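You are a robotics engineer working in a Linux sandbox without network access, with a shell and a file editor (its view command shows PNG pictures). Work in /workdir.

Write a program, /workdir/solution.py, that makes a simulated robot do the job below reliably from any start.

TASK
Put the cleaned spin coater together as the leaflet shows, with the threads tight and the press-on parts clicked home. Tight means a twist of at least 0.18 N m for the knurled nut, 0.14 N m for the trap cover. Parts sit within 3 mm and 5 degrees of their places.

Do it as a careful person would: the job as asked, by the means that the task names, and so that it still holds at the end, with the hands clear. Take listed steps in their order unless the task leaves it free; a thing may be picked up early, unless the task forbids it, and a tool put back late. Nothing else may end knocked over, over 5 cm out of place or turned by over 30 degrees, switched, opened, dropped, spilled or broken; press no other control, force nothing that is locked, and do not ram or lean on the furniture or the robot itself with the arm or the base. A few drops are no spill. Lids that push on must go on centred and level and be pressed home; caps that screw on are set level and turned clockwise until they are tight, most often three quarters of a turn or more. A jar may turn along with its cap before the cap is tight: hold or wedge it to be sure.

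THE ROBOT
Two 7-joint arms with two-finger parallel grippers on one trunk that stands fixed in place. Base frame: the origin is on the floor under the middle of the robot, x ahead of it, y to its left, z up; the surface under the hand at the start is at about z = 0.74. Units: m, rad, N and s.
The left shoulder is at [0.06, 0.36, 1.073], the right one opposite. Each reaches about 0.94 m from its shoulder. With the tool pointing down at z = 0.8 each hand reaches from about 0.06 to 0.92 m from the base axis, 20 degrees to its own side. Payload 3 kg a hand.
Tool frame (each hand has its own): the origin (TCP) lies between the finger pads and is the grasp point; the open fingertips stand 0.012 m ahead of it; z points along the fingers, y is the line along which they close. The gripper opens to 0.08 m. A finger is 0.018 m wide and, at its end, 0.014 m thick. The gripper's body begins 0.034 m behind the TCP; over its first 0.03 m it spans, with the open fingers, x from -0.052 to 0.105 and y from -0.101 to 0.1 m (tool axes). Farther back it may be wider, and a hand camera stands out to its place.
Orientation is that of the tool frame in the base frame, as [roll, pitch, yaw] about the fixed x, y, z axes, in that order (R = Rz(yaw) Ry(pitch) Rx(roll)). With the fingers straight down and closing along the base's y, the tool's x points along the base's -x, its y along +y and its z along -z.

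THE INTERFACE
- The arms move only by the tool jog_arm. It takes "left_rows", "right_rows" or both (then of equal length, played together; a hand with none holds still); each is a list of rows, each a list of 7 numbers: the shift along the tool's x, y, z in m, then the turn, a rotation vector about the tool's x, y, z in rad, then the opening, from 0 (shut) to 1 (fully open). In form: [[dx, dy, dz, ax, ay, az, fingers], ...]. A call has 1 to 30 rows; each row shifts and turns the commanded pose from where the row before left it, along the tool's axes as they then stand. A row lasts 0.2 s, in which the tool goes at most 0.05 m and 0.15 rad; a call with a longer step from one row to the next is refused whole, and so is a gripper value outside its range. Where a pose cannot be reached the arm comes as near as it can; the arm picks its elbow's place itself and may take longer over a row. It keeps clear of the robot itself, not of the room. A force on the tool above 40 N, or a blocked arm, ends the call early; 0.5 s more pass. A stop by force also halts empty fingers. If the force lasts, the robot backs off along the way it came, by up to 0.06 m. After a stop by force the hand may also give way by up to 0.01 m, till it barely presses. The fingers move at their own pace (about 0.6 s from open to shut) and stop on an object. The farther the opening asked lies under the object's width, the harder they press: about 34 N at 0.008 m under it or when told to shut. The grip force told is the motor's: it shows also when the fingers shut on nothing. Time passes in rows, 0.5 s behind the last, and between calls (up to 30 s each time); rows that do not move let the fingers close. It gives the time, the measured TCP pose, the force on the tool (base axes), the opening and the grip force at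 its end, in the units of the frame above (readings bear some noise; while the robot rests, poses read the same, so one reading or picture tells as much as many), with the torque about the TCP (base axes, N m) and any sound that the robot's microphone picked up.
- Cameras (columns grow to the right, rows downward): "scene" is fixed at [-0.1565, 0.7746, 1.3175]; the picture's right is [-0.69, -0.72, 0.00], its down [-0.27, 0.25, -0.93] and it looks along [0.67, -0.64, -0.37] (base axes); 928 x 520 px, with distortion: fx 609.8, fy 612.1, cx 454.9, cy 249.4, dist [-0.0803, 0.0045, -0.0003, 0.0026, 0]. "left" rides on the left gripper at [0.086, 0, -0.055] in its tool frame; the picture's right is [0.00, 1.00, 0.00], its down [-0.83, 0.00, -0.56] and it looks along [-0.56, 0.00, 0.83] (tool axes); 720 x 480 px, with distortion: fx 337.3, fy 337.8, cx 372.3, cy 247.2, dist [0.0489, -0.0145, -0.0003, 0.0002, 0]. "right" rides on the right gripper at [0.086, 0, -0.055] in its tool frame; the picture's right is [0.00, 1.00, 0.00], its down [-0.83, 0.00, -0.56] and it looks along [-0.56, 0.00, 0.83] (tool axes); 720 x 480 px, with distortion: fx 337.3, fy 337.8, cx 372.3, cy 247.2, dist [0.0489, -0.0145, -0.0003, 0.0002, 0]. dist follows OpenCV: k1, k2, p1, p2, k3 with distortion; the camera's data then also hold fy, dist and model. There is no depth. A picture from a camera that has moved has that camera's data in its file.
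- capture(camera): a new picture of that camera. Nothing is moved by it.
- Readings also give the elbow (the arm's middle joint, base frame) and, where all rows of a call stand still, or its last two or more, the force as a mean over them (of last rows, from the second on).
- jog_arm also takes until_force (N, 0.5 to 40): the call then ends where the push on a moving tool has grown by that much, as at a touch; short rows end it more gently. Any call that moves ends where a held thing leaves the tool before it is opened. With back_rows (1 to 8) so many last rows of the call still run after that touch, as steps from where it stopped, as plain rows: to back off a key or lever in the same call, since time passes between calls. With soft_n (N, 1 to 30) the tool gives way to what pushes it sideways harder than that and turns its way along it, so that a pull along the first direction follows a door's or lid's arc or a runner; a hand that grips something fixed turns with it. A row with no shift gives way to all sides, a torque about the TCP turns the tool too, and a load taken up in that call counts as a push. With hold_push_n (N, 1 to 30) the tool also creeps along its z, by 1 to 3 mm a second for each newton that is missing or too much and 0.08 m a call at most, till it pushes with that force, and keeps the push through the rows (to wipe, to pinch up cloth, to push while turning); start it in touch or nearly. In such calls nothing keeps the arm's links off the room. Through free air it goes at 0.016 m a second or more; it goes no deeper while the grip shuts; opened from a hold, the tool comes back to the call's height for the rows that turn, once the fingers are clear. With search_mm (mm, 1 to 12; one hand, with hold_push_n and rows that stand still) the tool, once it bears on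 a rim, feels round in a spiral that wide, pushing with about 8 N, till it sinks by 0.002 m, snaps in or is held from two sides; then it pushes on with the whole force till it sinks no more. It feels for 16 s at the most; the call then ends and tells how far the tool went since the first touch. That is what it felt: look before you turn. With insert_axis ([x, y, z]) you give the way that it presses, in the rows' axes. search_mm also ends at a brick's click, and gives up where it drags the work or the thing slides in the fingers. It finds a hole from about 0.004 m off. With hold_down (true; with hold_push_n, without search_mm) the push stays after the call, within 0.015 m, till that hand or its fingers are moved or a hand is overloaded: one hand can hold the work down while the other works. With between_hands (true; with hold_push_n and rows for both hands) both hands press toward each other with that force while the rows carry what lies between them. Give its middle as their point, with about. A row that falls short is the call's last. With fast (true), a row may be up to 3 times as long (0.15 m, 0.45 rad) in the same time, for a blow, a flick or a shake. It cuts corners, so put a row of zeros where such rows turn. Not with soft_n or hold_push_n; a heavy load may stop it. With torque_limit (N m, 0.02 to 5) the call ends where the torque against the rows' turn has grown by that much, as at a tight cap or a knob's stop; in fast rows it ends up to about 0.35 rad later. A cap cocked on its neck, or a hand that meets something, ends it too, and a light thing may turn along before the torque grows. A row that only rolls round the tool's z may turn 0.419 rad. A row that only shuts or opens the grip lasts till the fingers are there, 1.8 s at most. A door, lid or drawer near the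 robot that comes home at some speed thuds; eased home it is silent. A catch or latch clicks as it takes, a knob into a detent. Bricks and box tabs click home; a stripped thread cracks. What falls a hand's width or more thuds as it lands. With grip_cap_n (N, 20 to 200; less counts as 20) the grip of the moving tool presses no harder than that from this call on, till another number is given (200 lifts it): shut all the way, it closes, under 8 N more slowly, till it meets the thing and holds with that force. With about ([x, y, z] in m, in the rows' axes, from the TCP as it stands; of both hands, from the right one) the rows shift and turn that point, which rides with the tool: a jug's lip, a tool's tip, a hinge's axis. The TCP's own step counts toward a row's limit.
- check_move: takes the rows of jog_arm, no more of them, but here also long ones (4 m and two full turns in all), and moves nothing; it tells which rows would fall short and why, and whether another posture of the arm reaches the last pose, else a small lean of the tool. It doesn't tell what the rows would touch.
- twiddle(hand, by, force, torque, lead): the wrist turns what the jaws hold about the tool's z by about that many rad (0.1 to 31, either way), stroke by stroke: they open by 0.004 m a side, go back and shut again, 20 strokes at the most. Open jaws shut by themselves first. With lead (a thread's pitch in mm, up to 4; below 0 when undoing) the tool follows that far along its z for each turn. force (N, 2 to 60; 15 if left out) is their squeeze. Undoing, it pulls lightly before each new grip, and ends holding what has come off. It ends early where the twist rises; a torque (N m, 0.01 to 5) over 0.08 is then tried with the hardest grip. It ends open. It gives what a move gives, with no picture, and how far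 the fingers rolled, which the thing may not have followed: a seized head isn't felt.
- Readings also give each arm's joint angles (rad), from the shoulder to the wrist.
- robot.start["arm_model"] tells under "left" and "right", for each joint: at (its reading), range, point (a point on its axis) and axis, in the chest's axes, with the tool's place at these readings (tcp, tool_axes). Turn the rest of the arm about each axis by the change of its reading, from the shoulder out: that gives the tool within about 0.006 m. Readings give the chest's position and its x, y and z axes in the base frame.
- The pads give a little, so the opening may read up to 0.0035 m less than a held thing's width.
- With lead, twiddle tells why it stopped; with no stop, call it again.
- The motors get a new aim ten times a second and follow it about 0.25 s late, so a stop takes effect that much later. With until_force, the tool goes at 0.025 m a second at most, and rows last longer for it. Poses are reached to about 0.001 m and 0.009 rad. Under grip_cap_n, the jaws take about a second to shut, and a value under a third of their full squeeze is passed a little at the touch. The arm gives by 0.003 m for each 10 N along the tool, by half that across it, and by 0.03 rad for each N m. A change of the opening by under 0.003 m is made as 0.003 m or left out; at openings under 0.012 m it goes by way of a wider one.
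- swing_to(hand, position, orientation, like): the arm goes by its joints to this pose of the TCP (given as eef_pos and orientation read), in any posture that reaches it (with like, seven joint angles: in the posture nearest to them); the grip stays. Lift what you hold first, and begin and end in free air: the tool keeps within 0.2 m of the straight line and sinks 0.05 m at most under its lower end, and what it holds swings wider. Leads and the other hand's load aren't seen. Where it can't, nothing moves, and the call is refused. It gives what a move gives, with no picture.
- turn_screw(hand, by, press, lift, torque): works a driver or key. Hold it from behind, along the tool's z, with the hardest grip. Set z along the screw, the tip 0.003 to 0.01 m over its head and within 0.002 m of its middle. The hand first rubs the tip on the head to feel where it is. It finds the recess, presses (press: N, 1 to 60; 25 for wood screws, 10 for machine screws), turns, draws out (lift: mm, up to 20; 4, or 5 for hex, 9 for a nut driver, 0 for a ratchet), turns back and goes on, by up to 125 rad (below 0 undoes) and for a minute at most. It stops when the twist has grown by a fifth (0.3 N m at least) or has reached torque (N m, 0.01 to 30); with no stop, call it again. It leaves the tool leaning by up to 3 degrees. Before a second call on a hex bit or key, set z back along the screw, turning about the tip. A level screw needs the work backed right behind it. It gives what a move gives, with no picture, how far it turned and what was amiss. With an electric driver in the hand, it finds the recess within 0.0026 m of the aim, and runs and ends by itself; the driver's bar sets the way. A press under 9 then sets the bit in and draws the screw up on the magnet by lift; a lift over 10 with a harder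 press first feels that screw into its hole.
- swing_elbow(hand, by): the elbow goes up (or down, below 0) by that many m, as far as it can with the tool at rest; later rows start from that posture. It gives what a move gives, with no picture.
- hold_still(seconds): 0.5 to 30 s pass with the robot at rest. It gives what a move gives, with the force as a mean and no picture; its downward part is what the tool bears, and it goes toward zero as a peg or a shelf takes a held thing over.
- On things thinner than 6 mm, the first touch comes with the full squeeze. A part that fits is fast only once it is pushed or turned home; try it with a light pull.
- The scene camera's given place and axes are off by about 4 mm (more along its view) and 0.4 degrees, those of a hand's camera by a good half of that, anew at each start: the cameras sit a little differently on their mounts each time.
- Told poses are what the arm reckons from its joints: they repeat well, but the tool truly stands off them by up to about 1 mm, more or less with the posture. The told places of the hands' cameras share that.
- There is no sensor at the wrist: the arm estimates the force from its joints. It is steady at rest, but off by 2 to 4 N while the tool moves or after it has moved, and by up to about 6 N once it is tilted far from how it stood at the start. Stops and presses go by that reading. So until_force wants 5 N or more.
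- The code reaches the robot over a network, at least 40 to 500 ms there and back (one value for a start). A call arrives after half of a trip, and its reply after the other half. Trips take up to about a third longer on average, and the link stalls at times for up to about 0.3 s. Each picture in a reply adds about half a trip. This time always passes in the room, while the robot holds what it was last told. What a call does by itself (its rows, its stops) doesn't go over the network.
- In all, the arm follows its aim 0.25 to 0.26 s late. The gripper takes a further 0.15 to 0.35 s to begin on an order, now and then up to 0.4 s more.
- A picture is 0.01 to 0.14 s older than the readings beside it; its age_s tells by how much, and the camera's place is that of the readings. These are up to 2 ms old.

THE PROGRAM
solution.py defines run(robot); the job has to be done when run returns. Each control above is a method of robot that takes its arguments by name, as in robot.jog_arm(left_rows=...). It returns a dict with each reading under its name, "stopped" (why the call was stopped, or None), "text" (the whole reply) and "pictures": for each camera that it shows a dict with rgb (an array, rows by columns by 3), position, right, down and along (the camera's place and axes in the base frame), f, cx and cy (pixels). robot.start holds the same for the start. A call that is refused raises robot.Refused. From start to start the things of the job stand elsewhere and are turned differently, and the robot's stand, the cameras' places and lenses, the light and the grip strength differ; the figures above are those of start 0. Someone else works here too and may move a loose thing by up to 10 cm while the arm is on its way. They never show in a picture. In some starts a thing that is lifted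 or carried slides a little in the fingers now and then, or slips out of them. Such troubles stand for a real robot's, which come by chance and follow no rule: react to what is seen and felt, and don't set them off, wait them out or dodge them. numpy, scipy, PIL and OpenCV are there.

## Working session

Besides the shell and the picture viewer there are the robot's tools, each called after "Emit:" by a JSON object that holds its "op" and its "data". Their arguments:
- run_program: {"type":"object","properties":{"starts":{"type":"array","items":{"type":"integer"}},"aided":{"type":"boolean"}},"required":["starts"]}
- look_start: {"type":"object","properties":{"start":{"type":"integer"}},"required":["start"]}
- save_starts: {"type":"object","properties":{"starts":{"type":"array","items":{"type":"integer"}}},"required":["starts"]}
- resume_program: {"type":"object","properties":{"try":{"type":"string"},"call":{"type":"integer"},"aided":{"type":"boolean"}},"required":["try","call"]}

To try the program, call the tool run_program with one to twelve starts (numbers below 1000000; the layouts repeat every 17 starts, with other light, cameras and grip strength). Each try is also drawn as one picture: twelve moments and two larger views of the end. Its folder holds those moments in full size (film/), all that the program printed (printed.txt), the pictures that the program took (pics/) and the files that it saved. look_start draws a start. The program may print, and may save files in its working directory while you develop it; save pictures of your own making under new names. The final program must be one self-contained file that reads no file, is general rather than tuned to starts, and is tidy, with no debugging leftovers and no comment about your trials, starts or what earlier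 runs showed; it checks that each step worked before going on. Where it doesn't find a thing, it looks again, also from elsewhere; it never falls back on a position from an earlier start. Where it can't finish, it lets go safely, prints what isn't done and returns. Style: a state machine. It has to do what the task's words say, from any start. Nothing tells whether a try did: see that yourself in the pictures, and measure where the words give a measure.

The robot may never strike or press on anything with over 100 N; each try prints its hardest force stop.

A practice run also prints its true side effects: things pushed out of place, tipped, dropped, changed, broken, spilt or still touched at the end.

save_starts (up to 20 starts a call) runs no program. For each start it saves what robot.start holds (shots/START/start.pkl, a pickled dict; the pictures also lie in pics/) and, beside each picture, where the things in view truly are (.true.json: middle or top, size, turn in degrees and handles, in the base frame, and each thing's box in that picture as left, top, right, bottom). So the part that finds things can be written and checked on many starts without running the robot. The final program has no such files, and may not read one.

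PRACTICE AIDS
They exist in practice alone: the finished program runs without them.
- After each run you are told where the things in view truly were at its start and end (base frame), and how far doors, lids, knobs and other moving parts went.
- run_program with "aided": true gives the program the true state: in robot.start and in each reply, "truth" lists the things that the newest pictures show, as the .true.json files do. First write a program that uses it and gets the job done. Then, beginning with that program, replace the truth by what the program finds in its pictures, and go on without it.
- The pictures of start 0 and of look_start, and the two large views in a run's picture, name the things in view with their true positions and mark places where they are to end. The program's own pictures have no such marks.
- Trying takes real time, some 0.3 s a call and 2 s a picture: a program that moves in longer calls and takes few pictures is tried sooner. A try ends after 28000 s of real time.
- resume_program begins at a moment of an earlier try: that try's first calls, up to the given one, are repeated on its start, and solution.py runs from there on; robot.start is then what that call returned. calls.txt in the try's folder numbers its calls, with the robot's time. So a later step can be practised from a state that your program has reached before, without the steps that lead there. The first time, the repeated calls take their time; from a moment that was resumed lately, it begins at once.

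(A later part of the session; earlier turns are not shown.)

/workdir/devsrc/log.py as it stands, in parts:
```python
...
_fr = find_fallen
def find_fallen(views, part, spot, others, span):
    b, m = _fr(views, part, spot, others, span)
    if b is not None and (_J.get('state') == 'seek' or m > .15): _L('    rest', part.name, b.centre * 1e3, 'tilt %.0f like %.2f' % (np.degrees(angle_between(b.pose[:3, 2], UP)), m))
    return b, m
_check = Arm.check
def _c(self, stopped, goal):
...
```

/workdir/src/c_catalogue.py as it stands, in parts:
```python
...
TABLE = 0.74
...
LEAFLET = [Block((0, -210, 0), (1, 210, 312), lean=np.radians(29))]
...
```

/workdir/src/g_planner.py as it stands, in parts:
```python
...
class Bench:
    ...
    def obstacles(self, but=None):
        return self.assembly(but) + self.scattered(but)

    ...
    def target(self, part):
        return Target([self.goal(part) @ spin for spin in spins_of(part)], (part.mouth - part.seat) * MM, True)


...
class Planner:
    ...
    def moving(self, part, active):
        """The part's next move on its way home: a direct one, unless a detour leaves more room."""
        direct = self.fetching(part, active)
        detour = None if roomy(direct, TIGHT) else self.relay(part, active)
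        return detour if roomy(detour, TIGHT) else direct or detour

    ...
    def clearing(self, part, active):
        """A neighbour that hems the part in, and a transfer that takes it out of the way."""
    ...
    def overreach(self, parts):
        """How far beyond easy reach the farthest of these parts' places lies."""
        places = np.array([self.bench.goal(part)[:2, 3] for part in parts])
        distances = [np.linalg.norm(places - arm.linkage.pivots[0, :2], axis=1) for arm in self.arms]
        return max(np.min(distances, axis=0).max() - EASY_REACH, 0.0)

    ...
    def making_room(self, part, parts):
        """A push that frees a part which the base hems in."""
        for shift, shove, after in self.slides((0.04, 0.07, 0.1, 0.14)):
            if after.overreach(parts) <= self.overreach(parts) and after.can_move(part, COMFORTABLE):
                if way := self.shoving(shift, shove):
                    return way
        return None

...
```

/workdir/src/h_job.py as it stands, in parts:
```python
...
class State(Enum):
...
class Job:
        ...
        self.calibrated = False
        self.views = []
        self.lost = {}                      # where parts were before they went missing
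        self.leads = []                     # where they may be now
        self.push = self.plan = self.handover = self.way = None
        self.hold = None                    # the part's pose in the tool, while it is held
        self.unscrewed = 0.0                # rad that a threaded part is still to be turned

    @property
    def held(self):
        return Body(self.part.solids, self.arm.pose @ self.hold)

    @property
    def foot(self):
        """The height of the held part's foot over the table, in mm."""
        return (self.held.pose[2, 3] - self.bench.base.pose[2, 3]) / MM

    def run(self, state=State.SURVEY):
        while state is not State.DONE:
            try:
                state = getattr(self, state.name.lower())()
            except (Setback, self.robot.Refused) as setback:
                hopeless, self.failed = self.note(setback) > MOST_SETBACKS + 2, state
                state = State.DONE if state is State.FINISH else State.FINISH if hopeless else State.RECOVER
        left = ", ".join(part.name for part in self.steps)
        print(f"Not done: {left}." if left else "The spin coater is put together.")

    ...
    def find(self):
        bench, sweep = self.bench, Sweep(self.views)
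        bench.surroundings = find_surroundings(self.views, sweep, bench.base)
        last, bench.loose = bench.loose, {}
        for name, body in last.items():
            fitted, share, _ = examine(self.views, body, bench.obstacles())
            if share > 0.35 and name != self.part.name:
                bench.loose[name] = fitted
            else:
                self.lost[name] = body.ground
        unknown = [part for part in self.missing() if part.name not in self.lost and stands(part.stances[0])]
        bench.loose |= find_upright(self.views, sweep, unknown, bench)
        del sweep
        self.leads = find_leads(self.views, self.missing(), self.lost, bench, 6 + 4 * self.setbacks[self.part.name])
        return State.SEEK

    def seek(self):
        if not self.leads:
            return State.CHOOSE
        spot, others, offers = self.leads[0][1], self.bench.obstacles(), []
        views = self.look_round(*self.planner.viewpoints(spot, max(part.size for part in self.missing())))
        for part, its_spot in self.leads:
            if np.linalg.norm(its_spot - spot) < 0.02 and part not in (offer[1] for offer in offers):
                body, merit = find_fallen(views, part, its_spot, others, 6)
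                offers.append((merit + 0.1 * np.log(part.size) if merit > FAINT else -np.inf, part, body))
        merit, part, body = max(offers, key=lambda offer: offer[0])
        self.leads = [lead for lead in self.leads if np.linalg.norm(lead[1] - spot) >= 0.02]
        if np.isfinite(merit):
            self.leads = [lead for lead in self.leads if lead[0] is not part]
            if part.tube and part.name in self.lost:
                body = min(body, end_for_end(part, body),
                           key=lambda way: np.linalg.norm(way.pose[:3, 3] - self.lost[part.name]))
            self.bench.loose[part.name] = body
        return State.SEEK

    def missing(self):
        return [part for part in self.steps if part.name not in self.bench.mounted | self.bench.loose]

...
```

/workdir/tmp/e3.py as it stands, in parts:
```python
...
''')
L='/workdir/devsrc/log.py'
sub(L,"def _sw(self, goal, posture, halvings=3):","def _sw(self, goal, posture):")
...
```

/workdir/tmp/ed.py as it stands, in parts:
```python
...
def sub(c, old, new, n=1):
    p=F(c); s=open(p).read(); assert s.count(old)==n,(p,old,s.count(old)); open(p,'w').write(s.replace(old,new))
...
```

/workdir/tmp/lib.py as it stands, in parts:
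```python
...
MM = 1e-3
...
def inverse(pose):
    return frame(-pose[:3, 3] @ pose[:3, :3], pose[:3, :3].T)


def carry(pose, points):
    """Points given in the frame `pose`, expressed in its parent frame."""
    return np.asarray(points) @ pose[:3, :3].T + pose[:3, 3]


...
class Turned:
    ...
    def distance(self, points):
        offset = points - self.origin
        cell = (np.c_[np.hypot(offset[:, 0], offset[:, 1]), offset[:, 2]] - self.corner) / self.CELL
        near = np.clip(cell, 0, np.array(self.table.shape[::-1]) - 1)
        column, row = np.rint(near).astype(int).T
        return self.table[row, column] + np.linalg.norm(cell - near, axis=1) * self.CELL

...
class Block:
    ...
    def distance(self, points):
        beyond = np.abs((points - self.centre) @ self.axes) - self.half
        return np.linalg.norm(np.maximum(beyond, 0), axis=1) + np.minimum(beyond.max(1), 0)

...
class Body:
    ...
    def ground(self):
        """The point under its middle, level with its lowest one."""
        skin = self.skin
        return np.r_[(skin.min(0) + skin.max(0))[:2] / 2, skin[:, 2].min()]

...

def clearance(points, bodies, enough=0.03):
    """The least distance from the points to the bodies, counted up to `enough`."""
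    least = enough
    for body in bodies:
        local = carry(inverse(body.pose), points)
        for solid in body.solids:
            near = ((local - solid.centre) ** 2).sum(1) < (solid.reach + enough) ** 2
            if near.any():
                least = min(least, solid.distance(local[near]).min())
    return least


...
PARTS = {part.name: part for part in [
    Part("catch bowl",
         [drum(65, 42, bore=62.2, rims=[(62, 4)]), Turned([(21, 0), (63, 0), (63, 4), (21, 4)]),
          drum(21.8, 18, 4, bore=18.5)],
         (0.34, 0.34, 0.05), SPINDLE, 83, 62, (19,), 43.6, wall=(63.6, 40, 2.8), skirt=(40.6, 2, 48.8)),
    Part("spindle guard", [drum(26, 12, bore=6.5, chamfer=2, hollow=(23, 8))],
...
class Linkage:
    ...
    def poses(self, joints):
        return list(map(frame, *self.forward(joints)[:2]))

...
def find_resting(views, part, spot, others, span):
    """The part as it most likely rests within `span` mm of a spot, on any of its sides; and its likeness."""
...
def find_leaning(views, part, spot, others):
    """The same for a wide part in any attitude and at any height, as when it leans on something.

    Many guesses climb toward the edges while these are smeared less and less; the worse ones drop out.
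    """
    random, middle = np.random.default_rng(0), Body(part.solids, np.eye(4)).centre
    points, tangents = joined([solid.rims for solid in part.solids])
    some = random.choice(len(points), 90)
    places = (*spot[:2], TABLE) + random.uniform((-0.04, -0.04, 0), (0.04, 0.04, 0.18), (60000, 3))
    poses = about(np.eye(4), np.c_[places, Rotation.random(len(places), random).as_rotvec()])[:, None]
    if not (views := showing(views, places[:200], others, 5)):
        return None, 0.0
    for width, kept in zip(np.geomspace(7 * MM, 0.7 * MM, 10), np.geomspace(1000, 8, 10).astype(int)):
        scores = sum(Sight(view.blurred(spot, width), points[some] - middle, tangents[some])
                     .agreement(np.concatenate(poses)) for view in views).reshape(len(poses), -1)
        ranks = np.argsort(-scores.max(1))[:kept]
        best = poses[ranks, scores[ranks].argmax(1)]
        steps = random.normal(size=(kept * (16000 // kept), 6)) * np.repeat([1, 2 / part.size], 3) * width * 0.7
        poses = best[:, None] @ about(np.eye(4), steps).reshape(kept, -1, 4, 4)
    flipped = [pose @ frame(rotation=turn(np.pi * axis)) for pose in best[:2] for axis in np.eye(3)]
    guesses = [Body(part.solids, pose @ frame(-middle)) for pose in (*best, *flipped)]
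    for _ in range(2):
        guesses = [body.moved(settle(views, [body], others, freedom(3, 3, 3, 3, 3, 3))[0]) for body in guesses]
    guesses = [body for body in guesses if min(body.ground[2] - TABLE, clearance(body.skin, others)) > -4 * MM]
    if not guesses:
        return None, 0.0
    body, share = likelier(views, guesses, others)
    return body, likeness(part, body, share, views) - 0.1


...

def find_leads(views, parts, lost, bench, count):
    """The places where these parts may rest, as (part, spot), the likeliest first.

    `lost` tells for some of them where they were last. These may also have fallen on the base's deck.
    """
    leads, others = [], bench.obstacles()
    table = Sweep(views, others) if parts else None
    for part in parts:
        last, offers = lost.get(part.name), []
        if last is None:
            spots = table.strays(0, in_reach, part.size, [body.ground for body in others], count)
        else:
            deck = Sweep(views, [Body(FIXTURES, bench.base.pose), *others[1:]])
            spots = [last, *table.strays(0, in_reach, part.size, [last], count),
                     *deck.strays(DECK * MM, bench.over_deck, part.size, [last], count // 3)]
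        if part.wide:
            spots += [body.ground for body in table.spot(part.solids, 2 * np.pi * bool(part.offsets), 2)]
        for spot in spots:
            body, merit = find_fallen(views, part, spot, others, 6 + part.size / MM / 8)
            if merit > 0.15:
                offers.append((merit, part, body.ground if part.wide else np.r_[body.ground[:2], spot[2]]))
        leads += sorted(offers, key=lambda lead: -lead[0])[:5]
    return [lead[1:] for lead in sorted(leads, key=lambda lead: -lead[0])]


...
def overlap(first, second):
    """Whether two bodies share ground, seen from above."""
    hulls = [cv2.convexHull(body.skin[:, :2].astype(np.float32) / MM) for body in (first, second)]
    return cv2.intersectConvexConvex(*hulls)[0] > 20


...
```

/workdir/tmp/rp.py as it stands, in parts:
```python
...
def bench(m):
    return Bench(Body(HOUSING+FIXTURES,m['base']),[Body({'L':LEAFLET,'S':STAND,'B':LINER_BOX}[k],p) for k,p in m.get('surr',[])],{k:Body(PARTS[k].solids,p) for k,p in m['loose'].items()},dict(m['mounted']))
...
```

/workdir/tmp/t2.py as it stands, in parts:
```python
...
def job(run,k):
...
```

```bash
cd /workdir && cp -r src src_ctx12_before && cd tmp && cat > e.py <<'EOF'
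from ed import *
sub('b','''def clearance(points, bodies, enough=0.03):''','''def buried(points, bodies):
    """The share of the points that lie inside the bodies."""
    depths = [-solid.distance(carry(inverse(body.pose), points)) for body in bodies for solid in body.solids]
    return np.mean(np.max(depths, axis=0) > MM)


def clearance(points, bodies, enough=0.03):''')
sub('f','''    """The same for a wide part in any attitude''','''    """The same for a part in any attitude''')
sub('f','''    guesses = [body for body in guesses if min(body.ground[2] - TABLE, clearance(body.skin, others)) > -4 * MM]
''','''    guesses = [body for body in guesses if min(body.ground[2] - TABLE, clearance(body.skin, others)) > -4 * MM
               and buried(body.skin, others) < 0.1]
''')
sub('f','''def find_fallen(views, part, spot, others, span):
    """The part near a spot and its likeness, be it on one of its sides or leaning."""
    found = [find_resting(views, part, spot, others, span)]
    if part.wide and found[0][1] < 0.6:
''','''def find_fallen(views, part, spot, others, span, thorough):
    """The part near a spot and its likeness, be it on one of its sides or leaning, as small ones seldom do."""
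    found = [find_resting(views, part, spot, others, span)]
    if (part.wide or thorough) and found[0][1] < 0.6:
''')
sub('f','''def find_leads(views, parts, lost, bench, count):
    """The places where these parts may rest, as (part, spot), the likeliest first.

    `lost` tells for some of them where they were last. These may also have fallen on the base's deck.
    """
    leads, others = [], bench.obstacles()
''','''def find_leads(views, parts, lost, bench, count, thorough):
    """The places where these parts may rest, as (part, spot), the likeliest first.

    `lost` tells for some of them where they were last. These may also have fallen on the base's deck.
    """
    leads, others = [], bench.obstacles()
    leaflets = [body for body in others if body.solids is LEAFLET]
''')
sub('f','''            body, merit = find_fallen(views, part, spot, others, 6 + part.size / MM / 8)
            if merit > 0.15:
''','''            body, merit = find_fallen(views, part, spot, others, 6 + part.size / MM / 8, thorough and last is not None)
            if merit > 0.15 and not any(overlap(body, leaflet) for leaflet in leaflets):
''')
sub('h','''        self.leads = find_leads(self.views, self.missing(), self.lost, bench, 6 + 4 * self.setbacks[self.part.name])
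''','''        count = 6 + 4 * self.setbacks[self.part.name]
        self.leads = find_leads(self.views, self.missing(), self.lost, bench, count, self.puzzled)
''')
sub('h','''find_fallen(views, part, its_spot, others, 6)''','''find_fallen(views, part, its_spot, others, 6, self.puzzled and part.name in self.lost)''')
sub('h','''    def run(self, state=State.SURVEY):''','''    @property
    def puzzled(self):
        """Whether a plain search for the part has already been in vain."""
        return self.setbacks[self.part.name] >= 2

    def run(self, state=State.SURVEY):''')
sub('/workdir/devsrc/log.py','''def find_fallen(views, part, spot, others, span):
    b, m = _fr(views, part, spot, others, span)''','''def find_fallen(views, part, spot, others, span, thorough):
    b, m = _fr(views, part, spot, others, span, thorough)''')
EOF
python3 e.py && cd .. && ./mkdev.sh && grep -n "LEAFLET" src/c_catalogue.py && (timeout 500 python3 tmp/u5.py a; timeout 400 python3 tmp/u5.py b)
```

```text
39:LEAFLET = [Block((0, -210, 0), (1, 210, 312), lean=np.radians(29))]
40:LEAFLET_FOOT = [Block((0, -210, 0), (1, 210, 1))]
41:BESIDE_LEAFLET = [Block((0, low, 0), (1, low + 100, 1)) for low in (-320, 220)]
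start126 114 fragment adapter [680.   0. 740.] rest 0.15 | [690.  -4. 769.] tilt 118 merit 0.33 2+10s
start131 106 fragment adapter [513. 113. 803.] rest 0.47 | [510. 113. 814.] tilt 10 merit 0.56 3+10s
start133 99 large chuck [579. 210. 740.] rest 0.00 | [558. 176. 840.] tilt 33 merit 0.62 0+9s
start128 306 syringe head [690.  90. 740.] rest 0.51 | 1+9s
start128 324 syringe head [690.  90. 740.] rest 0.53 | 5+10s
start126 114 fragment adapter [528.   8. 740.] rest 0.46 | 1+10s
start126 114 fragment adapter [651. 181. 740.] rest 0.33 | [698. 184. 788.] tilt 151 merit -0.06 2+10s
start126 114 fragment adapter [533. 201. 740.] rest 0.36 | 1+9s
start126 114 fragment adapter [ 742. -205.  740.] rest 0.32 | 2+9s
start126 114 fragment adapter [552.  41. 803.] rest 0.22 | 2+10s
start126 114 fragment adapter [624.  47. 740.] rest 0.07 | 2+10s
start133 99 large chuck [505. 180. 740.] rest 0.07 | 2+10s
start133 99 large chuck [507.  74. 740.] rest 0.43 | 3+10s
start133 99 large chuck [779.  92. 740.] rest 0.21 | 3+10s
start133 99 large chuck [573.   0. 740.] rest 0.19 | 2+9s
start128 306 syringe head [576.  -5. 740.] rest 0.11 | 2+10s
start128 306 syringe head [481.  67. 740.] rest 0.21 | 2+10s
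start128 306 syringe head [671. 142. 803.] rest 0.20 | 3+9s
```

```bash
cd /workdir && cat src/g_planner.py
```

```text
# --------------------------------------------------------------------------------------
# What is known of the table, and how to move among it
# --------------------------------------------------------------------------------------

AMPLE, COMFORTABLE, TIGHT, SCANT = 7 * MM, 4.5 * MM, 3 * MM, 1.5 * MM
HIGH = 1.08
STANDOFF = 0.065
OVER_MOUTH = 0.055
FOREARM = 0.068
EASY_REACH = 0.76
LEANS = (0, 8, -8, 15, -15, 25, -25, 35, 45)
SPINS = [upright(0, 0, 0, angle) for angle in np.radians(np.arange(0, 360, 10))]
PARKED_HAND = [Block((-110, -110, -12), (110, 110, 400))]
SHOULDER = [Block((-110, -110, -330), (110, 110, 400))]

# Ways to slide the base, in its frame: where the fingers set out, their heading and their opening.
# They push its walls, or pull it by the spindle's housing.
WALL_SHOVES = [((-175, 0, 50), 0, 80), ((175, 0, 50), 180, 80), ((0, -125, 50), 90, 80), ((0, 125, 50), -90, 80)]
SPINDLE_PULL = ((-45, 0, 79), 180, 46)


def park_pose(side):
    return frame((0.34, side * 0.58, HIGH), DOWN)


@dataclass
class Target:
    """Where a part is to be put: at any of some poses, straight down from `depth` above them."""

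    poses: list
    depth: float = 0.0
    final: bool = False


@dataclass
class Bench:
    """Where everything stands. The poses of mounted parts are kept in the base's frame."""

    base: Body = None
    surroundings: list = field(default_factory=list)
    loose: dict = field(default_factory=dict)
    mounted: dict = field(default_factory=dict)

    def on_base(self, name):
        return Body(PARTS[name].solids, self.base.pose @ self.mounted[name])

    def assembly(self, but=None):
        return [self.base, *(self.on_base(name) for name in self.mounted if name != but)]

    def scattered(self, but=None):
        return [*self.surroundings, *(body for name, body in self.loose.items() if name != but)]

    def obstacles(self, but=None):
        return self.assembly(but) + self.scattered(but)

    def over_deck(self, places):
        local = (places[..., :2] - self.base.pose[:2, 3]) @ self.base.pose[:2, :2]
        return (np.abs(local) < HOUSING[0].half[:2]).all(-1)

    def goal(self, part):
        """The part's pose when it is home."""
        if part.host not in self.mounted:
            return self.base.pose @ part.home
        host = self.on_base(part.host).pose @ inverse(PARTS[part.host].home) @ part.home
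        return upright(*host[:2, 3], (self.base.pose @ part.home)[2, 3], heading(self.base.pose))

    def target(self, part):
        return Target([self.goal(part) @ spin for spin in spins_of(part)], (part.mouth - part.seat) * MM, True)


@dataclass
class Way:
    """A few tool poses to pass, the first being the one that matters, and the room left there."""

    merit: float
    room: float
    poses: np.ndarray
    posture: np.ndarray


@dataclass
class Plan:
    """How to move a part. Without a target, it is handed over to the other arm."""

    merit: float
    arm: Arm
    pick: Way
    width: float
    target: Target = None


@dataclass
class Shove:
    """How to slide the base. The fingers set out `gap` short of it, or without a gap they grip it."""

    arm: Arm
    way: Way
    opening: float
    gap: float
    shift: np.ndarray


def roomy(plan, room):
    return plan is not None and plan.pick.room > room


def spins_of(part):
    """The turns about its axis that leave the part as it is."""
    return SPINS[:1] if part.offsets else SPINS


def tip_drop(lean):
    """How many mm lower the fingertips' corner comes when the tool leans by so many degrees."""
    return 12 * np.cos(np.radians(lean)) + 9 * abs(np.sin(np.radians(lean))) - 12


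def upright_holds(part):
    """Ways to hold the part from its top, easiest first: a cost, the tool in its frame, the width."""
    grips = [(rank + order / 2, (x, 0, grip + tip_drop(lean)), lean, yaw, 0, part.width)
             for rank, grip in enumerate(part.grips) for order, x in enumerate(part.offsets or (0,))
             for yaw in (0, np.pi)[:1 + bool(part.offsets)] for lean in LEANS]
    if part.wall:
        radius, grip, thickness = part.wall
        grips += [(3 * bool(part.grips), (0, 0, grip + tip_drop(lean)), lean, 0, side * radius, thickness)
                  for side in (-1, 1) for lean in LEANS]
    holds = [((rank + abs(lean) / 10) * MM,
              frame(np.array(point) * MM, tool_axes(yaw, np.radians(lean))) @ frame((0, aside * MM, 0)),
              width * MM) for rank, point, lean, yaw, aside, width in grips]
    return sorted(holds, key=lambda hold: hold[0])


def skirt_holds(part):
    """The same from the foot's side, for a wide part that has turned over."""
    if not part.skirt:
        return []
    radius, grip, thickness = part.skirt
    return [(abs(lean) / 10 * MM, frame((0, side * radius * MM, (grip - tip_drop(lean)) * MM),
                                        turn((0, np.radians(lean), 0))), thickness * MM)
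            for lean in LEANS[:-2] for side in (-1, 1)]


def toppled_holds(part, pose, floor, strict):
    """The same for a small part on its side or upside down; if strict, those fit to put it in with."""
    tilt, holds = angle_between(pose[:3, 2], UP), []
    heights = np.array(part.grips) * MM if strict else np.arange(-6 * MM, part.height + 7 * MM, 3.5 * MM)
    sides, rolls = ((1, -1), (0,) if strict else (0, -0.17, 0.17)) if lies(pose) else ((1,), (0,))
    for (rank, height), side, lean, roll in itertools.product(enumerate(heights), sides, LEANS, rolls):
        tool = frame(height * UP, tool_axes(roll + np.pi * (side < 0), side * tilt + np.radians(lean)))
        sunk = floor + SCANT - carry(pose @ tool, finger_points(2 * part.radius + SLACK))[:, 2].min()
        tool = back(tool, max(sunk, 0) / np.cos(np.radians(lean)))
        width, length = pinch(part, tool)
        if length > 4.5 * MM and NARROWEST < width < FULL_OPENING - SLACK:
            cost = rank * strict + (side > 0) + abs(lean) / 10 + 3 * bool(roll) + max(12 - length / MM, 0) / 2
            holds.append((cost * MM, tool, width))
    return holds


def rough_holds(part, pose):
    """Ways to get a lying part out of a corner: from any side, so that it may turn as the fingers close."""
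    skin, holds = Body(part.solids, pose).skin, []
    for lean, yaw in itertools.product(LEANS, np.radians(np.arange(0, 360, 15))):
        seen = skin @ turn(yaw * UP)
        middle, width = turn(yaw * UP) @ (seen.min(0) + seen.max(0)) / 2, np.ptp(seen[:, 1])
        if width < FULL_OPENING - SLACK:
            tool = frame(middle, tool_axes(yaw, np.radians(lean)))
            holds.append(((3 + abs(lean) / 20) * MM, inverse(pose) @ tool, width))
    return holds


def pinch(part, tool):
    """The part's width between the pads of a tool in its frame, and along what length they touch it."""
    across, _, along = carry(tool, PAD).T
    heights, index = np.unique(np.round(along / (0.5 * MM)) * 0.5 * MM, return_inverse=True)
    halves = np.sqrt(np.maximum(part.radii(heights)[index] ** 2 - across ** 2, 0))
    touched = along[(halves > halves.max() - 0.3 * MM) & (np.abs(across) < MM)]
    return 2 * halves.max(), np.ptp(touched) if touched.size else 0.0


def spread(poses, points):
    """The points as carried by each of the poses."""
    return np.vstack([carry(pose, points) for pose in poses])


def drawn_out(tool, opening):
    """The points that the open hand passes on its way to the tool's pose, or from it."""
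    return spread([back(tool, distance) for distance in (0, 0.012, 0.025, 0.045)], hand_points(opening))


def hand_room(hand, lowest, passed, bodies):
    """The room round the hand at its lowest pose, above that, and at other poses that it passes."""
    room = clearance(carry(lowest, hand), bodies, AMPLE)
    if room > SCANT:
        rising = [shifted(lowest, height * MM * UP) for height in (6, 20, 40, 60)]
        room = clearance(spread([*rising, *passed], hand), bodies, min(room + 2 * MM, AMPLE))
    if room > SCANT:
        above = [shifted(pose, height * UP) for pose in passed[-2:] for height in (0.04, 0.09, 0.15)]
        room = clearance(spread(above, hand[::3]), bodies, room) if above else room
    return room


def forearm_room(arm, joints, bodies):
    """The room round the forearm and the wrist in each of some postures."""
    _, _, pivots, axes = arm.linkage.forward(np.atleast_2d(joints))
    points = [*np.linspace(pivots[:, 3], pivots[:, 5], 14), pivots[:, 6],
              *(pivots[:, 5] + side * 0.055 * axes[:, 5] for side in (-1, 1))]
    return clearance(np.vstack(points), bodies, FOREARM + 0.03) - FOREARM


def strains(arm, ways):
    """The postures along each of some ways, and what they cost: without end if they are out of reach."""
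    first, reached = arm.postures(ways[:, 0])
    joints = [first]
    for poses in ways.transpose(1, 0, 2, 3)[1:]:
        joints.append(joints[-1].copy())
        if reached.any():
            joints[-1][reached], still = arm.postures(poses[reached], joints[-1][reached])
            reached[reached] = still
    joints = np.stack(joints, 1)
    ease = np.minimum(joints - arm.linkage.low, arm.linkage.high - joints).min((1, 2))
    costs = (np.clip(1 - ease / 0.2, 0, 1) + 0.2 * np.abs(first[:, 6] + 0.4) + np.abs(first[:, 4])) * MM
    return joints, np.where(reached, costs, np.inf)


def best_way(arm, ways, room_of, bodies):
    """Of some ways the one that is in easy reach all along and leaves most room."""
    ways, best = np.array(ways), None
    joints, costs = strains(arm, ways)
    for index in np.argsort(costs)[:np.isfinite(costs).sum()]:
        if best and best.merit >= AMPLE - costs[index]:
            break
        room = min(forearm_room(arm, joints[index], bodies), AMPLE)
        room = min(room, room_of(ways[index])) if room > SCANT else room
        if room > SCANT and (not best or room - costs[index] > best.merit):
            best = Way(room - costs[index], room, ways[index], joints[index, -1])
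    return best


def lifted(arm, pose, posture, height):
    """The pose raised to that height and drawn in as far as that takes; its posture; whether it is in reach."""
    inward = unit((arm.linkage.pivots[0] - pose[:3, 3]) * (1, 1, 0))
    poses = [shifted(pose, max(height - pose[2, 3], 0) * (UP + slant * inward)) for slant in (0, 0.3, 0.6, 1)]
    joints, reached = arm.postures(poses, [posture] * len(poses))
    return poses[reached.argmax()], joints[reached.argmax()], reached.any()


class Planner:
    """Chooses hands, grasps and ways."""

    def __init__(self, bench, arms):
        self.bench, self.arms = bench, arms

    def supposing(self, **changes):
        return Planner(replace(self.bench, **changes), self.arms)

    def other(self, arm):
        return self.arms[arm is self.arms[0]]

    def around(self, arm, but=None, hand=None):
        """What this arm has to keep clear of; the other hand is parked unless it is given."""
        other = self.other(arm)
        return [*self.bench.obstacles(but), Body(SHOULDER, frame(other.linkage.pivots[0])),
                hand or Body(PARKED_HAND, frame(park_pose(other.side)[:3, 3]))]

    # ---- Taking and putting

    @staticmethod
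    def grasps(part, body, strict=False, rough=False):
        """For each way to hold the body: its cost, the tool poses that take it so, the hold, the width."""
        pose, floor = squared(body), TABLE + DECK * MM * (body.ground[2] > TABLE + 0.05)
        if stands(pose) or part.wide:
            holds, spins = upright_holds(part) + skirt_holds(part) * (not strict), spins_of(part)
        else:
            holds, spins = toppled_holds(part, pose, floor, strict), SPINS[:1] if lies(pose) else SPINS
            holds += rough_holds(part, pose) if rough and lies(pose) else []
        for cost, tool, width in sorted(holds, key=lambda hold: hold[0]):
            turned = [pose @ spin for spin in spins if (pose @ spin @ tool)[2, 2] < -0.3]
            lows = [carry(each @ tool, finger_points(width + SLACK))[:, 2].min() for each in turned]
            if not turned:
                continue
            sunk = max(floor + SCANT - max(lows), 0)
            tool = back(tool, sunk / -(turned[0] @ tool)[2, 2])
            tools = [each @ tool for each, low in zip(turned, lows)
                     if low + sunk > floor and carry(each @ tool, PALM)[:, 2].min() > floor + TIGHT]
            if tools and clearance(drawn_out(tools[0], width + SLACK), [body]) > SCANT:
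                yield cost, tools, inverse(tool), width

    def picking(self, arm, part, tools, width):
        """The best of some tool poses to take the part with.

        The way's poses: at the grasp, lifted, and standing off.
        """
        bodies, hand = self.around(arm, part.name), hand_points(width + SLACK)

        def room_of(way):
            return hand_room(hand, way[0], [back(way[0], 0.02), back(way[0], 0.04), *way[1:]], bodies)

        ways = [(tool, shifted(tool, 0.06 * UP), back(tool, STANDOFF)) for tool in tools]
        return best_way(arm, ways, room_of, bodies)

    def placing(self, arm, part, hold, width, target):
        """The best way to bring the part, which lies at `hold` in the tool, to the target.

        The way's poses: home, over the target, drawn back from home, and with the target in view.
        """
        bodies, hand = self.around(arm, part.name), hand_points(width + RELEASE)
        load = Body(part.solids, hold).skin

        def room_of(way):
            home, over, away, view = way
            between = shifted(over, (view - over)[:3, 3] / 2)
            room = hand_room(hand, home, [back(home, 0.02), over, between, away, view], bodies)
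            if room > SCANT:
                room = min(room, clearance(spread([over, between, view], load), bodies) - 5 * MM)
            return min(room, carry(home, PALM)[:, 2].min() - TABLE)

        ways = []
        for pose in target.poses:
            home = pose @ inverse(hold)
            over = shifted(home, (target.depth + OVER_MOUTH) * UP)
            if home[2, 2] > -0.6:
                aside = (0, 0.06 * arm.side * np.sign(home[2, 0]), -0.1)
            else:
                aside = (-min(np.abs(load[:, 0]).max(), 0.06), 0.035 * bool(part.offsets), 0)
            ways.append((home, over, back(home, 0.045), over @ frame(aside) if target.final else over))
        return best_way(arm, ways, room_of, bodies) if home[2, :3] @ GAZE < -0.25 else None

    def transfer(self, part, target, active):
        """The best hand and grasp to bring the part to the target."""
        body, best = self.bench.loose[part.name], None
        for cost, tools, hold, width in self.grasps(part, body, strict=target.final, rough=not target.final):
            if best and best.merit >= AMPLE - cost - 1.5 * MM:
                break
            for arm in self.arms:
                pick = self.picking(arm, part, tools, width)
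                place = pick and self.placing(arm, part, hold, width, target)
                if place:
                    merit = pick.merit + place.merit - AMPLE - cost - 0.5 * MM * (arm is not active)
< truncated lines 340-365 >
...or spin in SPINS])

    def fetching(self, part, active):
        """How to bring the part home: with one hand, or else, if it has toppled, through both."""
        return self.transfer(part, self.bench.target(part), active) or self.handing(part)

    def relay(self, part, active):
        """A transfer of the part to a spot on the table from which it can be brought home."""
        body = self.bench.loose[part.name]
        for target in self.free_spots(part, body.pose):
            there = self.supposing(loose=self.bench.loose | {part.name: Body(part.solids, target.poses[0])})
            if (first := self.transfer(part, target, active)) and there.fetching(part, active):
                return first
        return None

    def moving(self, part, active):
        """The part's next move on its way home: a direct one, unless a detour leaves more room."""
        direct = self.fetching(part, active)
        detour = None if roomy(direct, TIGHT) else self.relay(part, active)
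        return detour if roomy(detour, TIGHT) else direct or detour

    def setting_down(self, arm, part, hold, width):
        """A target on the table for the part in hand: upright, or else as it lay."""
        return next((target for pose in (np.eye(4), squared(self.bench.loose[part.name]))
                     for target in self.free_spots(part, pose) if self.placing(arm, part, hold, width, target)), None)

    def clearing(self, part, active):
        """A neighbour that hems the part in, and a transfer that takes it out of the way."""
        loose = self.bench.loose
        gaps = {name: clearance(body.skin, [loose[part.name]], 0.12) for name, body in loose.items()}
        for name in sorted(gaps.keys() - {part.name}, key=gaps.get)[:3]:
            without = self.supposing(loose={key: body for key, body in loose.items() if key != name})
            if gaps[name] < 0.12 and without.can_move(part, TIGHT):
                for target in self.free_spots(PARTS[name], loose[name].pose):
                    if plan := self.transfer(PARTS[name], target, active):
                        return PARTS[name], plan
        return None

    # ---- Handing a toppled part over, so that the other hand has it by its top

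    def handing(self, part):
        """A grasp of a toppled part from which the other hand can take it."""
        body, homes = self.bench.loose[part.name], {}
        for room in () if stands(body.pose) else (COMFORTABLE, SCANT):
            for _, tools, hold, width in self.grasps(part, body):
                for arm in self.arms if next(self.takeovers(part, hold, width), None) else ():
                    pick = self.picking(arm, part, tools, width)
                    if pick and pick.room > room and self.meeting(arm, part, hold, width, homes):
                        return Plan(0, arm, pick, width)
        return None

    @staticmethod
    def takeovers(part, hold, width, room=TIGHT):
        """The upright holds, by number, that a second hand can get, and its pose in the first one's frame."""
        aligned = hold @ upright(0, 0, 0, heading(inverse(hold) @ SPINS[9]) - np.pi / 2)
        giver, leaving = hand_body(np.eye(4), width), drawn_out(np.eye(4), width + RELEASE)
        for number, (_, tool, its_width) in enumerate(upright_holds(part)):
            taker, coming = hand_body(np.eye(4), its_width), drawn_out(np.eye(4), its_width + SLACK)
            for spin in SPINS[9::18] + SPINS[::18]:
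                pose = aligned @ spin @ tool
                if (clearance(carry(pose, coming), [giver], room) >= room
                        and clearance(leaving, [taker.moved(pose)], room) >= room):
                    yield number, pose

    def meeting(self, giver, part, hold, width, homes, room=TIGHT):
        """The giver's way to a handover, and the other arm's plan from there on.

        `homes` keeps the target that each arm can reach with each upright hold.
        """
        taker, holds, offers = self.other(giver), upright_holds(part), []
        for number, pose in self.takeovers(part, hold, width, room):
            _, tool, its_width = holds[number]
            if (taker, number) not in homes:
                targets = itertools.chain([self.bench.target(part)], self.free_spots(part, np.eye(4)))
                homes[taker, number] = next((target for target in targets if self.placing(
                    taker, part, inverse(tool), its_width, target)), None)
            if target := homes[taker, number]:
                offers.append((pose, its_width, target))
        for pose, its_width, target in sorted(offers, key=lambda offer: not offer[2].final)[:6]:
            if ways := self.meeting_place(giver, part, hold, pose):
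                return ways[0], Plan(0, taker, ways[1], its_width, target)
        return None

    def meeting_place(self, giver, part, hold, relative):
        """Ways for both arms to where, in free air, the second tool stands at `relative` to the first."""
        arms, hand, load = (giver, self.other(giver)), hand_points(FULL_OPENING), Body(part.solids, hold)
        bodies = self.bench.obstacles(part.name)
        attitudes = [frame(rotation=turn(swerve * UP) @ turn((-giver.side * slant, 0, 0)) @ DOWN) @ spin
                     for swerve in (-0.4, 0, 0.4) for slant in np.radians((30, 50, 70, 90)) for spin in SPINS[::2]]
        attitudes = [pose for pose in attitudes
                     if (second := (pose @ relative)[:3, 2])[2] < 0.2 and giver.side * second[1] > 0.3]
        for z, y, x in itertools.product((0.93, 1.02, 1.12, 1.2), (0, -0.15, 0.15), (0.45, 0.55)):
            if not attitudes or clearance(np.array([(x, y, z)]), bodies, 0.13) < 0.13:
                continue
            tools = [shifted(pose, (x, y, z)) for pose in attitudes]
            ways = [np.array([(tool @ pose, back(tool @ pose, 0.09)) for tool in tools])
                    for pose in (np.eye(4), relative)]
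            joints, costs = zip(*map(strains, arms, ways))
            for index in np.argsort(sum(costs))[:min(np.isfinite(sum(costs)).sum(), 12)]:
                points = np.vstack([load.moved(tools[index]).skin, *(spread(way[index], hand) for way in ways)])
                room = min(clearance(points, bodies), points[:, 2].min() - TABLE,
                           *(forearm_room(arm, postures[index], bodies) for arm, postures in zip(arms, joints)))
                if room > 0.02:
                    return [Way(0, room, way[index], postures[index, -1]) for way, postures in zip(ways, joints)]
        return None

    # ---- Pushing the base

    def overreach(self, parts):
        """How far beyond easy reach the farthest of these parts' places lies."""
        places = np.array([self.bench.goal(part)[:2, 3] for part in parts])
        distances = [np.linalg.norm(places - arm.linkage.pivots[0, :2], axis=1) for arm in self.arms]
        return max(np.min(distances, axis=0).max() - EASY_REACH, 0.0)

    def slides(self, distances):
        """The free shifts of the base by these distances, shortest first, each with how to push and the outcome."""
        base, slides = self.bench.base, []
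        for shove in WALL_SHOVES + [SPINDLE_PULL] * (not self.bench.mounted):
            direction = (base.pose @ upright(0, 0, 0, np.radians(shove[1])))[:3, 0]
            for distance in distances:
                moved = base.moved(frame(distance * direction))
                crowd = np.vstack([body.skin for body in self.bench.scattered()] + [UP])
                if clearance(crowd, [moved]) < 0.012 or moved.skin[:, 0].min() < 0.28:
                    break
                slides.append((distance * direction, shove, self.supposing(base=moved)))
        return sorted(slides, key=lambda slide: np.linalg.norm(slide[0]))

    def shoving(self, shift, shove):
        """The best way to push the base by `shift`.

        The way's poses: at the outset, at the end, drawn back from there, and standing off.
        """
        (start, course, opening), base, tools, offers = shove, self.bench.base, [], []
        hand, fingers, gap = hand_points(opening * MM), finger_points(opening * MM), 6 * MM * (shove in WALL_SHOVES)
        for yaw, lean, aside in itertools.product((0, 180), LEANS, (0, -0.3, 0.3) if gap else (0,)):
            tool = base.pose @ frame((start + tip_drop(lean) * UP) * MM,
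                                     tool_axes(np.radians(course + yaw), np.radians(lean)))
            tool = tool @ frame((0, aside * opening * MM, 0))
            for _ in range(4 if gap else 0):
                low = carry(tool, fingers[fingers[:, 2] > -0.015])
                tool = shifted(tool, (clearance(low, [Body(HOUSING, base.pose)]) - gap) * unit(shift))
            if clearance(drawn_out(tool, opening * MM), self.bench.assembly()) > TIGHT:
                tools.append((abs(lean) + 30 * abs(aside), tool))
        for cost, tool in tools:
            end = shifted(tool, shift)
            poses = np.array([tool, end, back(end, STANDOFF), back(tool, STANDOFF)])
            passed = spread([*poses, *(shifted(tool, share * shift) for share in (0.25, 0.5, 0.75))], hand)
            for arm in self.arms:
                (joints,), (strain,) = strains(arm, poses[None])
                after = self.supposing(base=base.moved(frame(shift)))
                room = min(clearance(passed, self.bench.scattered()),
                           forearm_room(arm, joints[[0, 3]], self.around(arm)),
                           forearm_room(arm, joints[[1, 2]], after.around(arm)))
                if np.isfinite(strain) and room > COMFORTABLE:
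                    way = Way(-strain - cost * MM / 10, room, poses, joints[-1])
                    offers.append(Shove(arm, way, opening * MM, gap, shift))
        return max(offers, key=lambda offer: offer.way.merit, default=None)

    def drawing_near(self, parts):
        """A push that brings the places of these parts nearer, if they are too far off."""
        now = self.overreach(parts)
        slides = self.slides(np.arange(0.02, 0.21, 0.02)) if now else []
        for shift, shove, after in sorted(slides, key=lambda slide: slide[2].overreach(parts)):
            if after.overreach(parts) <= max(now - 0.02, 0) and (way := self.shoving(shift, shove)):
                return way
        return None

    def making_room(self, part, parts):
        """A push that frees a part which the base hems in."""
        for shift, shove, after in self.slides((0.04, 0.07, 0.1, 0.14)):
            if after.overreach(parts) <= self.overreach(parts) and after.can_move(part, COMFORTABLE):
                if way := self.shoving(shift, shove):
                    return way
        return None

    # ---- Looking, turning and travelling

    def lookouts(self, arm, point):
        """Poses and postures at the point, or as near as the arm gets, that look down all round."""
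        shoulder = arm.linkage.pivots[0, :2]
        way = point[:2] - shoulder
        spot = (*(shoulder + unit(way) * min(np.linalg.norm(way), 0.72)), point[2])
        poses = [frame(spot, tool_axes(np.arctan2(way[1], way[0]) + arm.side * roll))
                 for roll in (-2.7, -1.6, -0.5, 0.6, 1.6)]
        bodies, hand = self.around(arm), hand_points(FULL_OPENING)
        return [(pose, joints) for pose, joints, reached in zip(poses, *arm.postures(poses)) if reached
                and min(clearance(carry(pose, hand), bodies), forearm_room(arm, joints, bodies)) > 0.015]

    def viewpoints(self, spot, tallest):
        """An arm, and its lookouts as low over something that tall at the spot as it finds enough of them."""
        arms = sorted(self.arms, key=lambda arm: np.linalg.norm(spot - arm.linkage.pivots[0]))
        heights = np.maximum((0.1, 0.14, 0.2, 0.27, HIGH - spot[2]), tallest + 0.03)
        for height, arm in itertools.product(heights, arms):
            if len(lookouts := self.lookouts(arm, spot + height * UP)) > 2:
                break
        return arm, lookouts

    def strokes(self, arm, part, goal):
        """The longest free turn of the upright tool round a threaded part: first pose, posture, angle."""
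        bodies, hand = self.around(arm, part.name), hand_points(part.width * MM + SLACK)
        pace = np.radians(7.5)
        tool = goal @ frame(part.grips[0] * MM * UP, DOWN)
        (middle,), _ = arm.postures([tool])
        rolls = np.arange(arm.linkage.low[6] + 0.1, arm.linkage.high[6] - 0.1, pace)
        sense = np.sign(arm.linkage.axes[6] @ arm.linkage.tool[:3, 2])
        rolls = rolls[::int(sense)]
        tools = [tool @ upright(0, 0, 0, sense * (roll - middle[6])) for roll in rolls]
        joints, reached = arm.postures(tools, [(*middle[:6], roll) for roll in rolls])
        longest, run = [], []
        for index, pose in enumerate(tools):
            free = reached[index] and min(hand_room(hand, pose, [], bodies),
                                          forearm_room(arm, joints[index], bodies)) > 5 * MM
            run = run + [index] if free else []
            longest = max(longest, run, key=len)
        return (tools[longest[0]], joints[longest[0]], pace * (len(longest) - 1)) if longest else None

    def travel(self, arm, goal, posture=None, load=np.zeros((0, 3)), but=None):
        """Raises the tool no more than it takes to clear everything, swings over, and comes down."""
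        if posture is None:
            (posture,), _ = arm.postures([goal])
        other = self.other(arm)
        bodies = self.around(arm, but, hand_body(other.pose, other.opening)) if self.bench.base else []
        points, routes = np.vstack([hand_points(arm.opening)[::2], load]), []
        leaflet_known = any(body.solids is LEAFLET for body in self.bench.surroundings)
        lowest = min(arm.pose[2, 3], goal[2, 3]) if leaflet_known else HIGH
        for height in np.arange(lowest, HIGH + 0.19, 0.03):
            start, first, _ = lifted(arm, arm.pose, arm.told("joint angles"), height)
            end, last, reached = lifted(arm, goal, posture, height)
            joints = np.linspace(first, last, int(np.abs(last - first).max() / 0.05) + 2)
            slants = [np.linspace(low, high, 9)[1:] for low, high in ((arm.pose, start), (goal, end))
                      if np.linalg.norm((high - low)[:2, 3]) > MM]
            swept = spread(itertools.chain(arm.linkage.poses(joints), *slants), points)
            room = min(clearance(swept, bodies), forearm_room(arm, joints, bodies), swept[:, 2].min() - TABLE)
            if reached:
                routes.append((room, start, end, last))
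                if room > 0.025:
                    break
        room, start, end, last = max(routes, key=lambda route: route[0], default=(0, goal, goal, posture))
        if room < 5 * MM:
            raise Setback("there is no free way for the arm")
        if start[2, 3] > arm.pose[2, 3] + MM:
            arm.move(start)
        arm.swing(end, last)
        arm.move(goal, step=0.03)
```

```bash
cd /workdir && cat > tmp/u6.py <<'EOF'
from t2 import *
j,M=job('031_start128',329); pl=j.planner; part=PARTS['syringe head']; b=j.bench; body=b.loose[part.name]; j.steps=[part]
print(body.centre,carry(inverse(b.base.pose),body.centre)*1e3, (inverse(b.base.pose)@body.pose)[:3,2], pl.overreach(j.steps))
t=time.time(); p=pl.moving(part,j.arm); print(p and (p.arm.hand,p.pick.room,p.width,p.target and p.target.final,p.pick.poses[0]),time.time()-t)
if not p:
    t=time.time(); print(pl.clearing(part,j.arm),time.time()-t); print(pl.making_room(part,j.steps),time.time()-t)
EOF
(timeout 550 python3 tmp/u6.py > tmp/u6.out 2>&1 &) ; timeout 560 python3 tmp/p1.py 0 1 2 3 4 5 6 7; cat tmp/u6.out; sed -n 338,368p src/g_planner.py
```

```text
0 81s over0 chucm:SHOVEr[ -5 100]/80<28s> arm:SHOVEl[-40  -2]/80<27s> arm->[0.38 0.  ] nut:R[0.5]
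1 32s over0
2 28s over0
3 78s over174 bowl:SHOVEr[-155   41]/46<2s> lid:SHOVEr[-20 -77]/80<5s> jar->[ 0.4  -0.22] cap->[ 0.4  -0.22] cove:L+15[0.8] cove->[ 0.4  -0.22] cove:R[0.8] chucs->[ 0.4  -0.22] chucm->[ 0.4  -0.22] slee:L+45 nut:R-15[0.5]
4 41s over0
5 26s over0
6 31s over0 jar:L+45 cove:L+35 chucm->[ 0.4  -0.08] nut:L[0.5]
7 24s over0
[0.69 0.08 0.75] [ 65.12 112.14  14.03] [ 0.16  0.52 -0.84] 0.0
None 281.7304780483246
None 0.00019049644470214844
None 28.336262226104736
                if place:
                    merit = pick.merit + place.merit - AMPLE - cost - 0.5 * MM * (arm is not active)
                    if not best or merit > best.merit:
                        best = Plan(merit, arm, pick, width, target)
        return best

    def can_move(self, part, room):
        """Whether the part can be brought on its way home with so much room round the hand that takes it."""
        grasps = self.grasps(part, self.bench.loose[part.name], rough=True)
        return (any((pick := self.picking(arm, part, tools, width)) and pick.room > room
                    for _, tools, _, width in grasps for arm in self.arms)
                and roomy(self.moving(part, None), room))

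    def free_spots(self, part, pose):
        """Targets on the table, handy and clear of everything else, for the part tilted as at `pose`."""
        others = np.vstack([body.skin[:, :2] for body in self.bench.obstacles(part.name)])
        grid = np.array(list(itertools.product(np.arange(0.38, 0.7, 0.02), np.arange(-0.4, 0.41, 0.02))))
        room = np.array([np.linalg.norm(others - spot, axis=1).min() for spot in grid])
        room[HOUSING[0].distance(carry(inverse(self.bench.base.pose), np.c_[
            grid, np.full(len(grid), TABLE + 0.03)])) < 0] = 0
        merit = np.minimum(room, 0.14) - 0.05 * np.linalg.norm(grid - (0.5, 0), axis=1)
        merit[room < part.size / 2 + 0.025] = 0
        stance = part.stances[0] if part.wide and pose[2, 2] > 0 else standing(Body(part.solids, pose)).pose
        for _ in range(6 if stands(part.stances[0]) or not stands(pose) else 0):
            if merit.max() > 0:
                spot = grid[merit.argmax()]
                merit[np.linalg.norm(grid - spot, axis=1) < 0.12] = 0
                yield Target([frame((*spot, TABLE)) @ spin @ stance for spin in SPINS])

    def fetching(self, part, active):
        """How to bring the part home: with one hand, or else, if it has toppled, through both."""
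```

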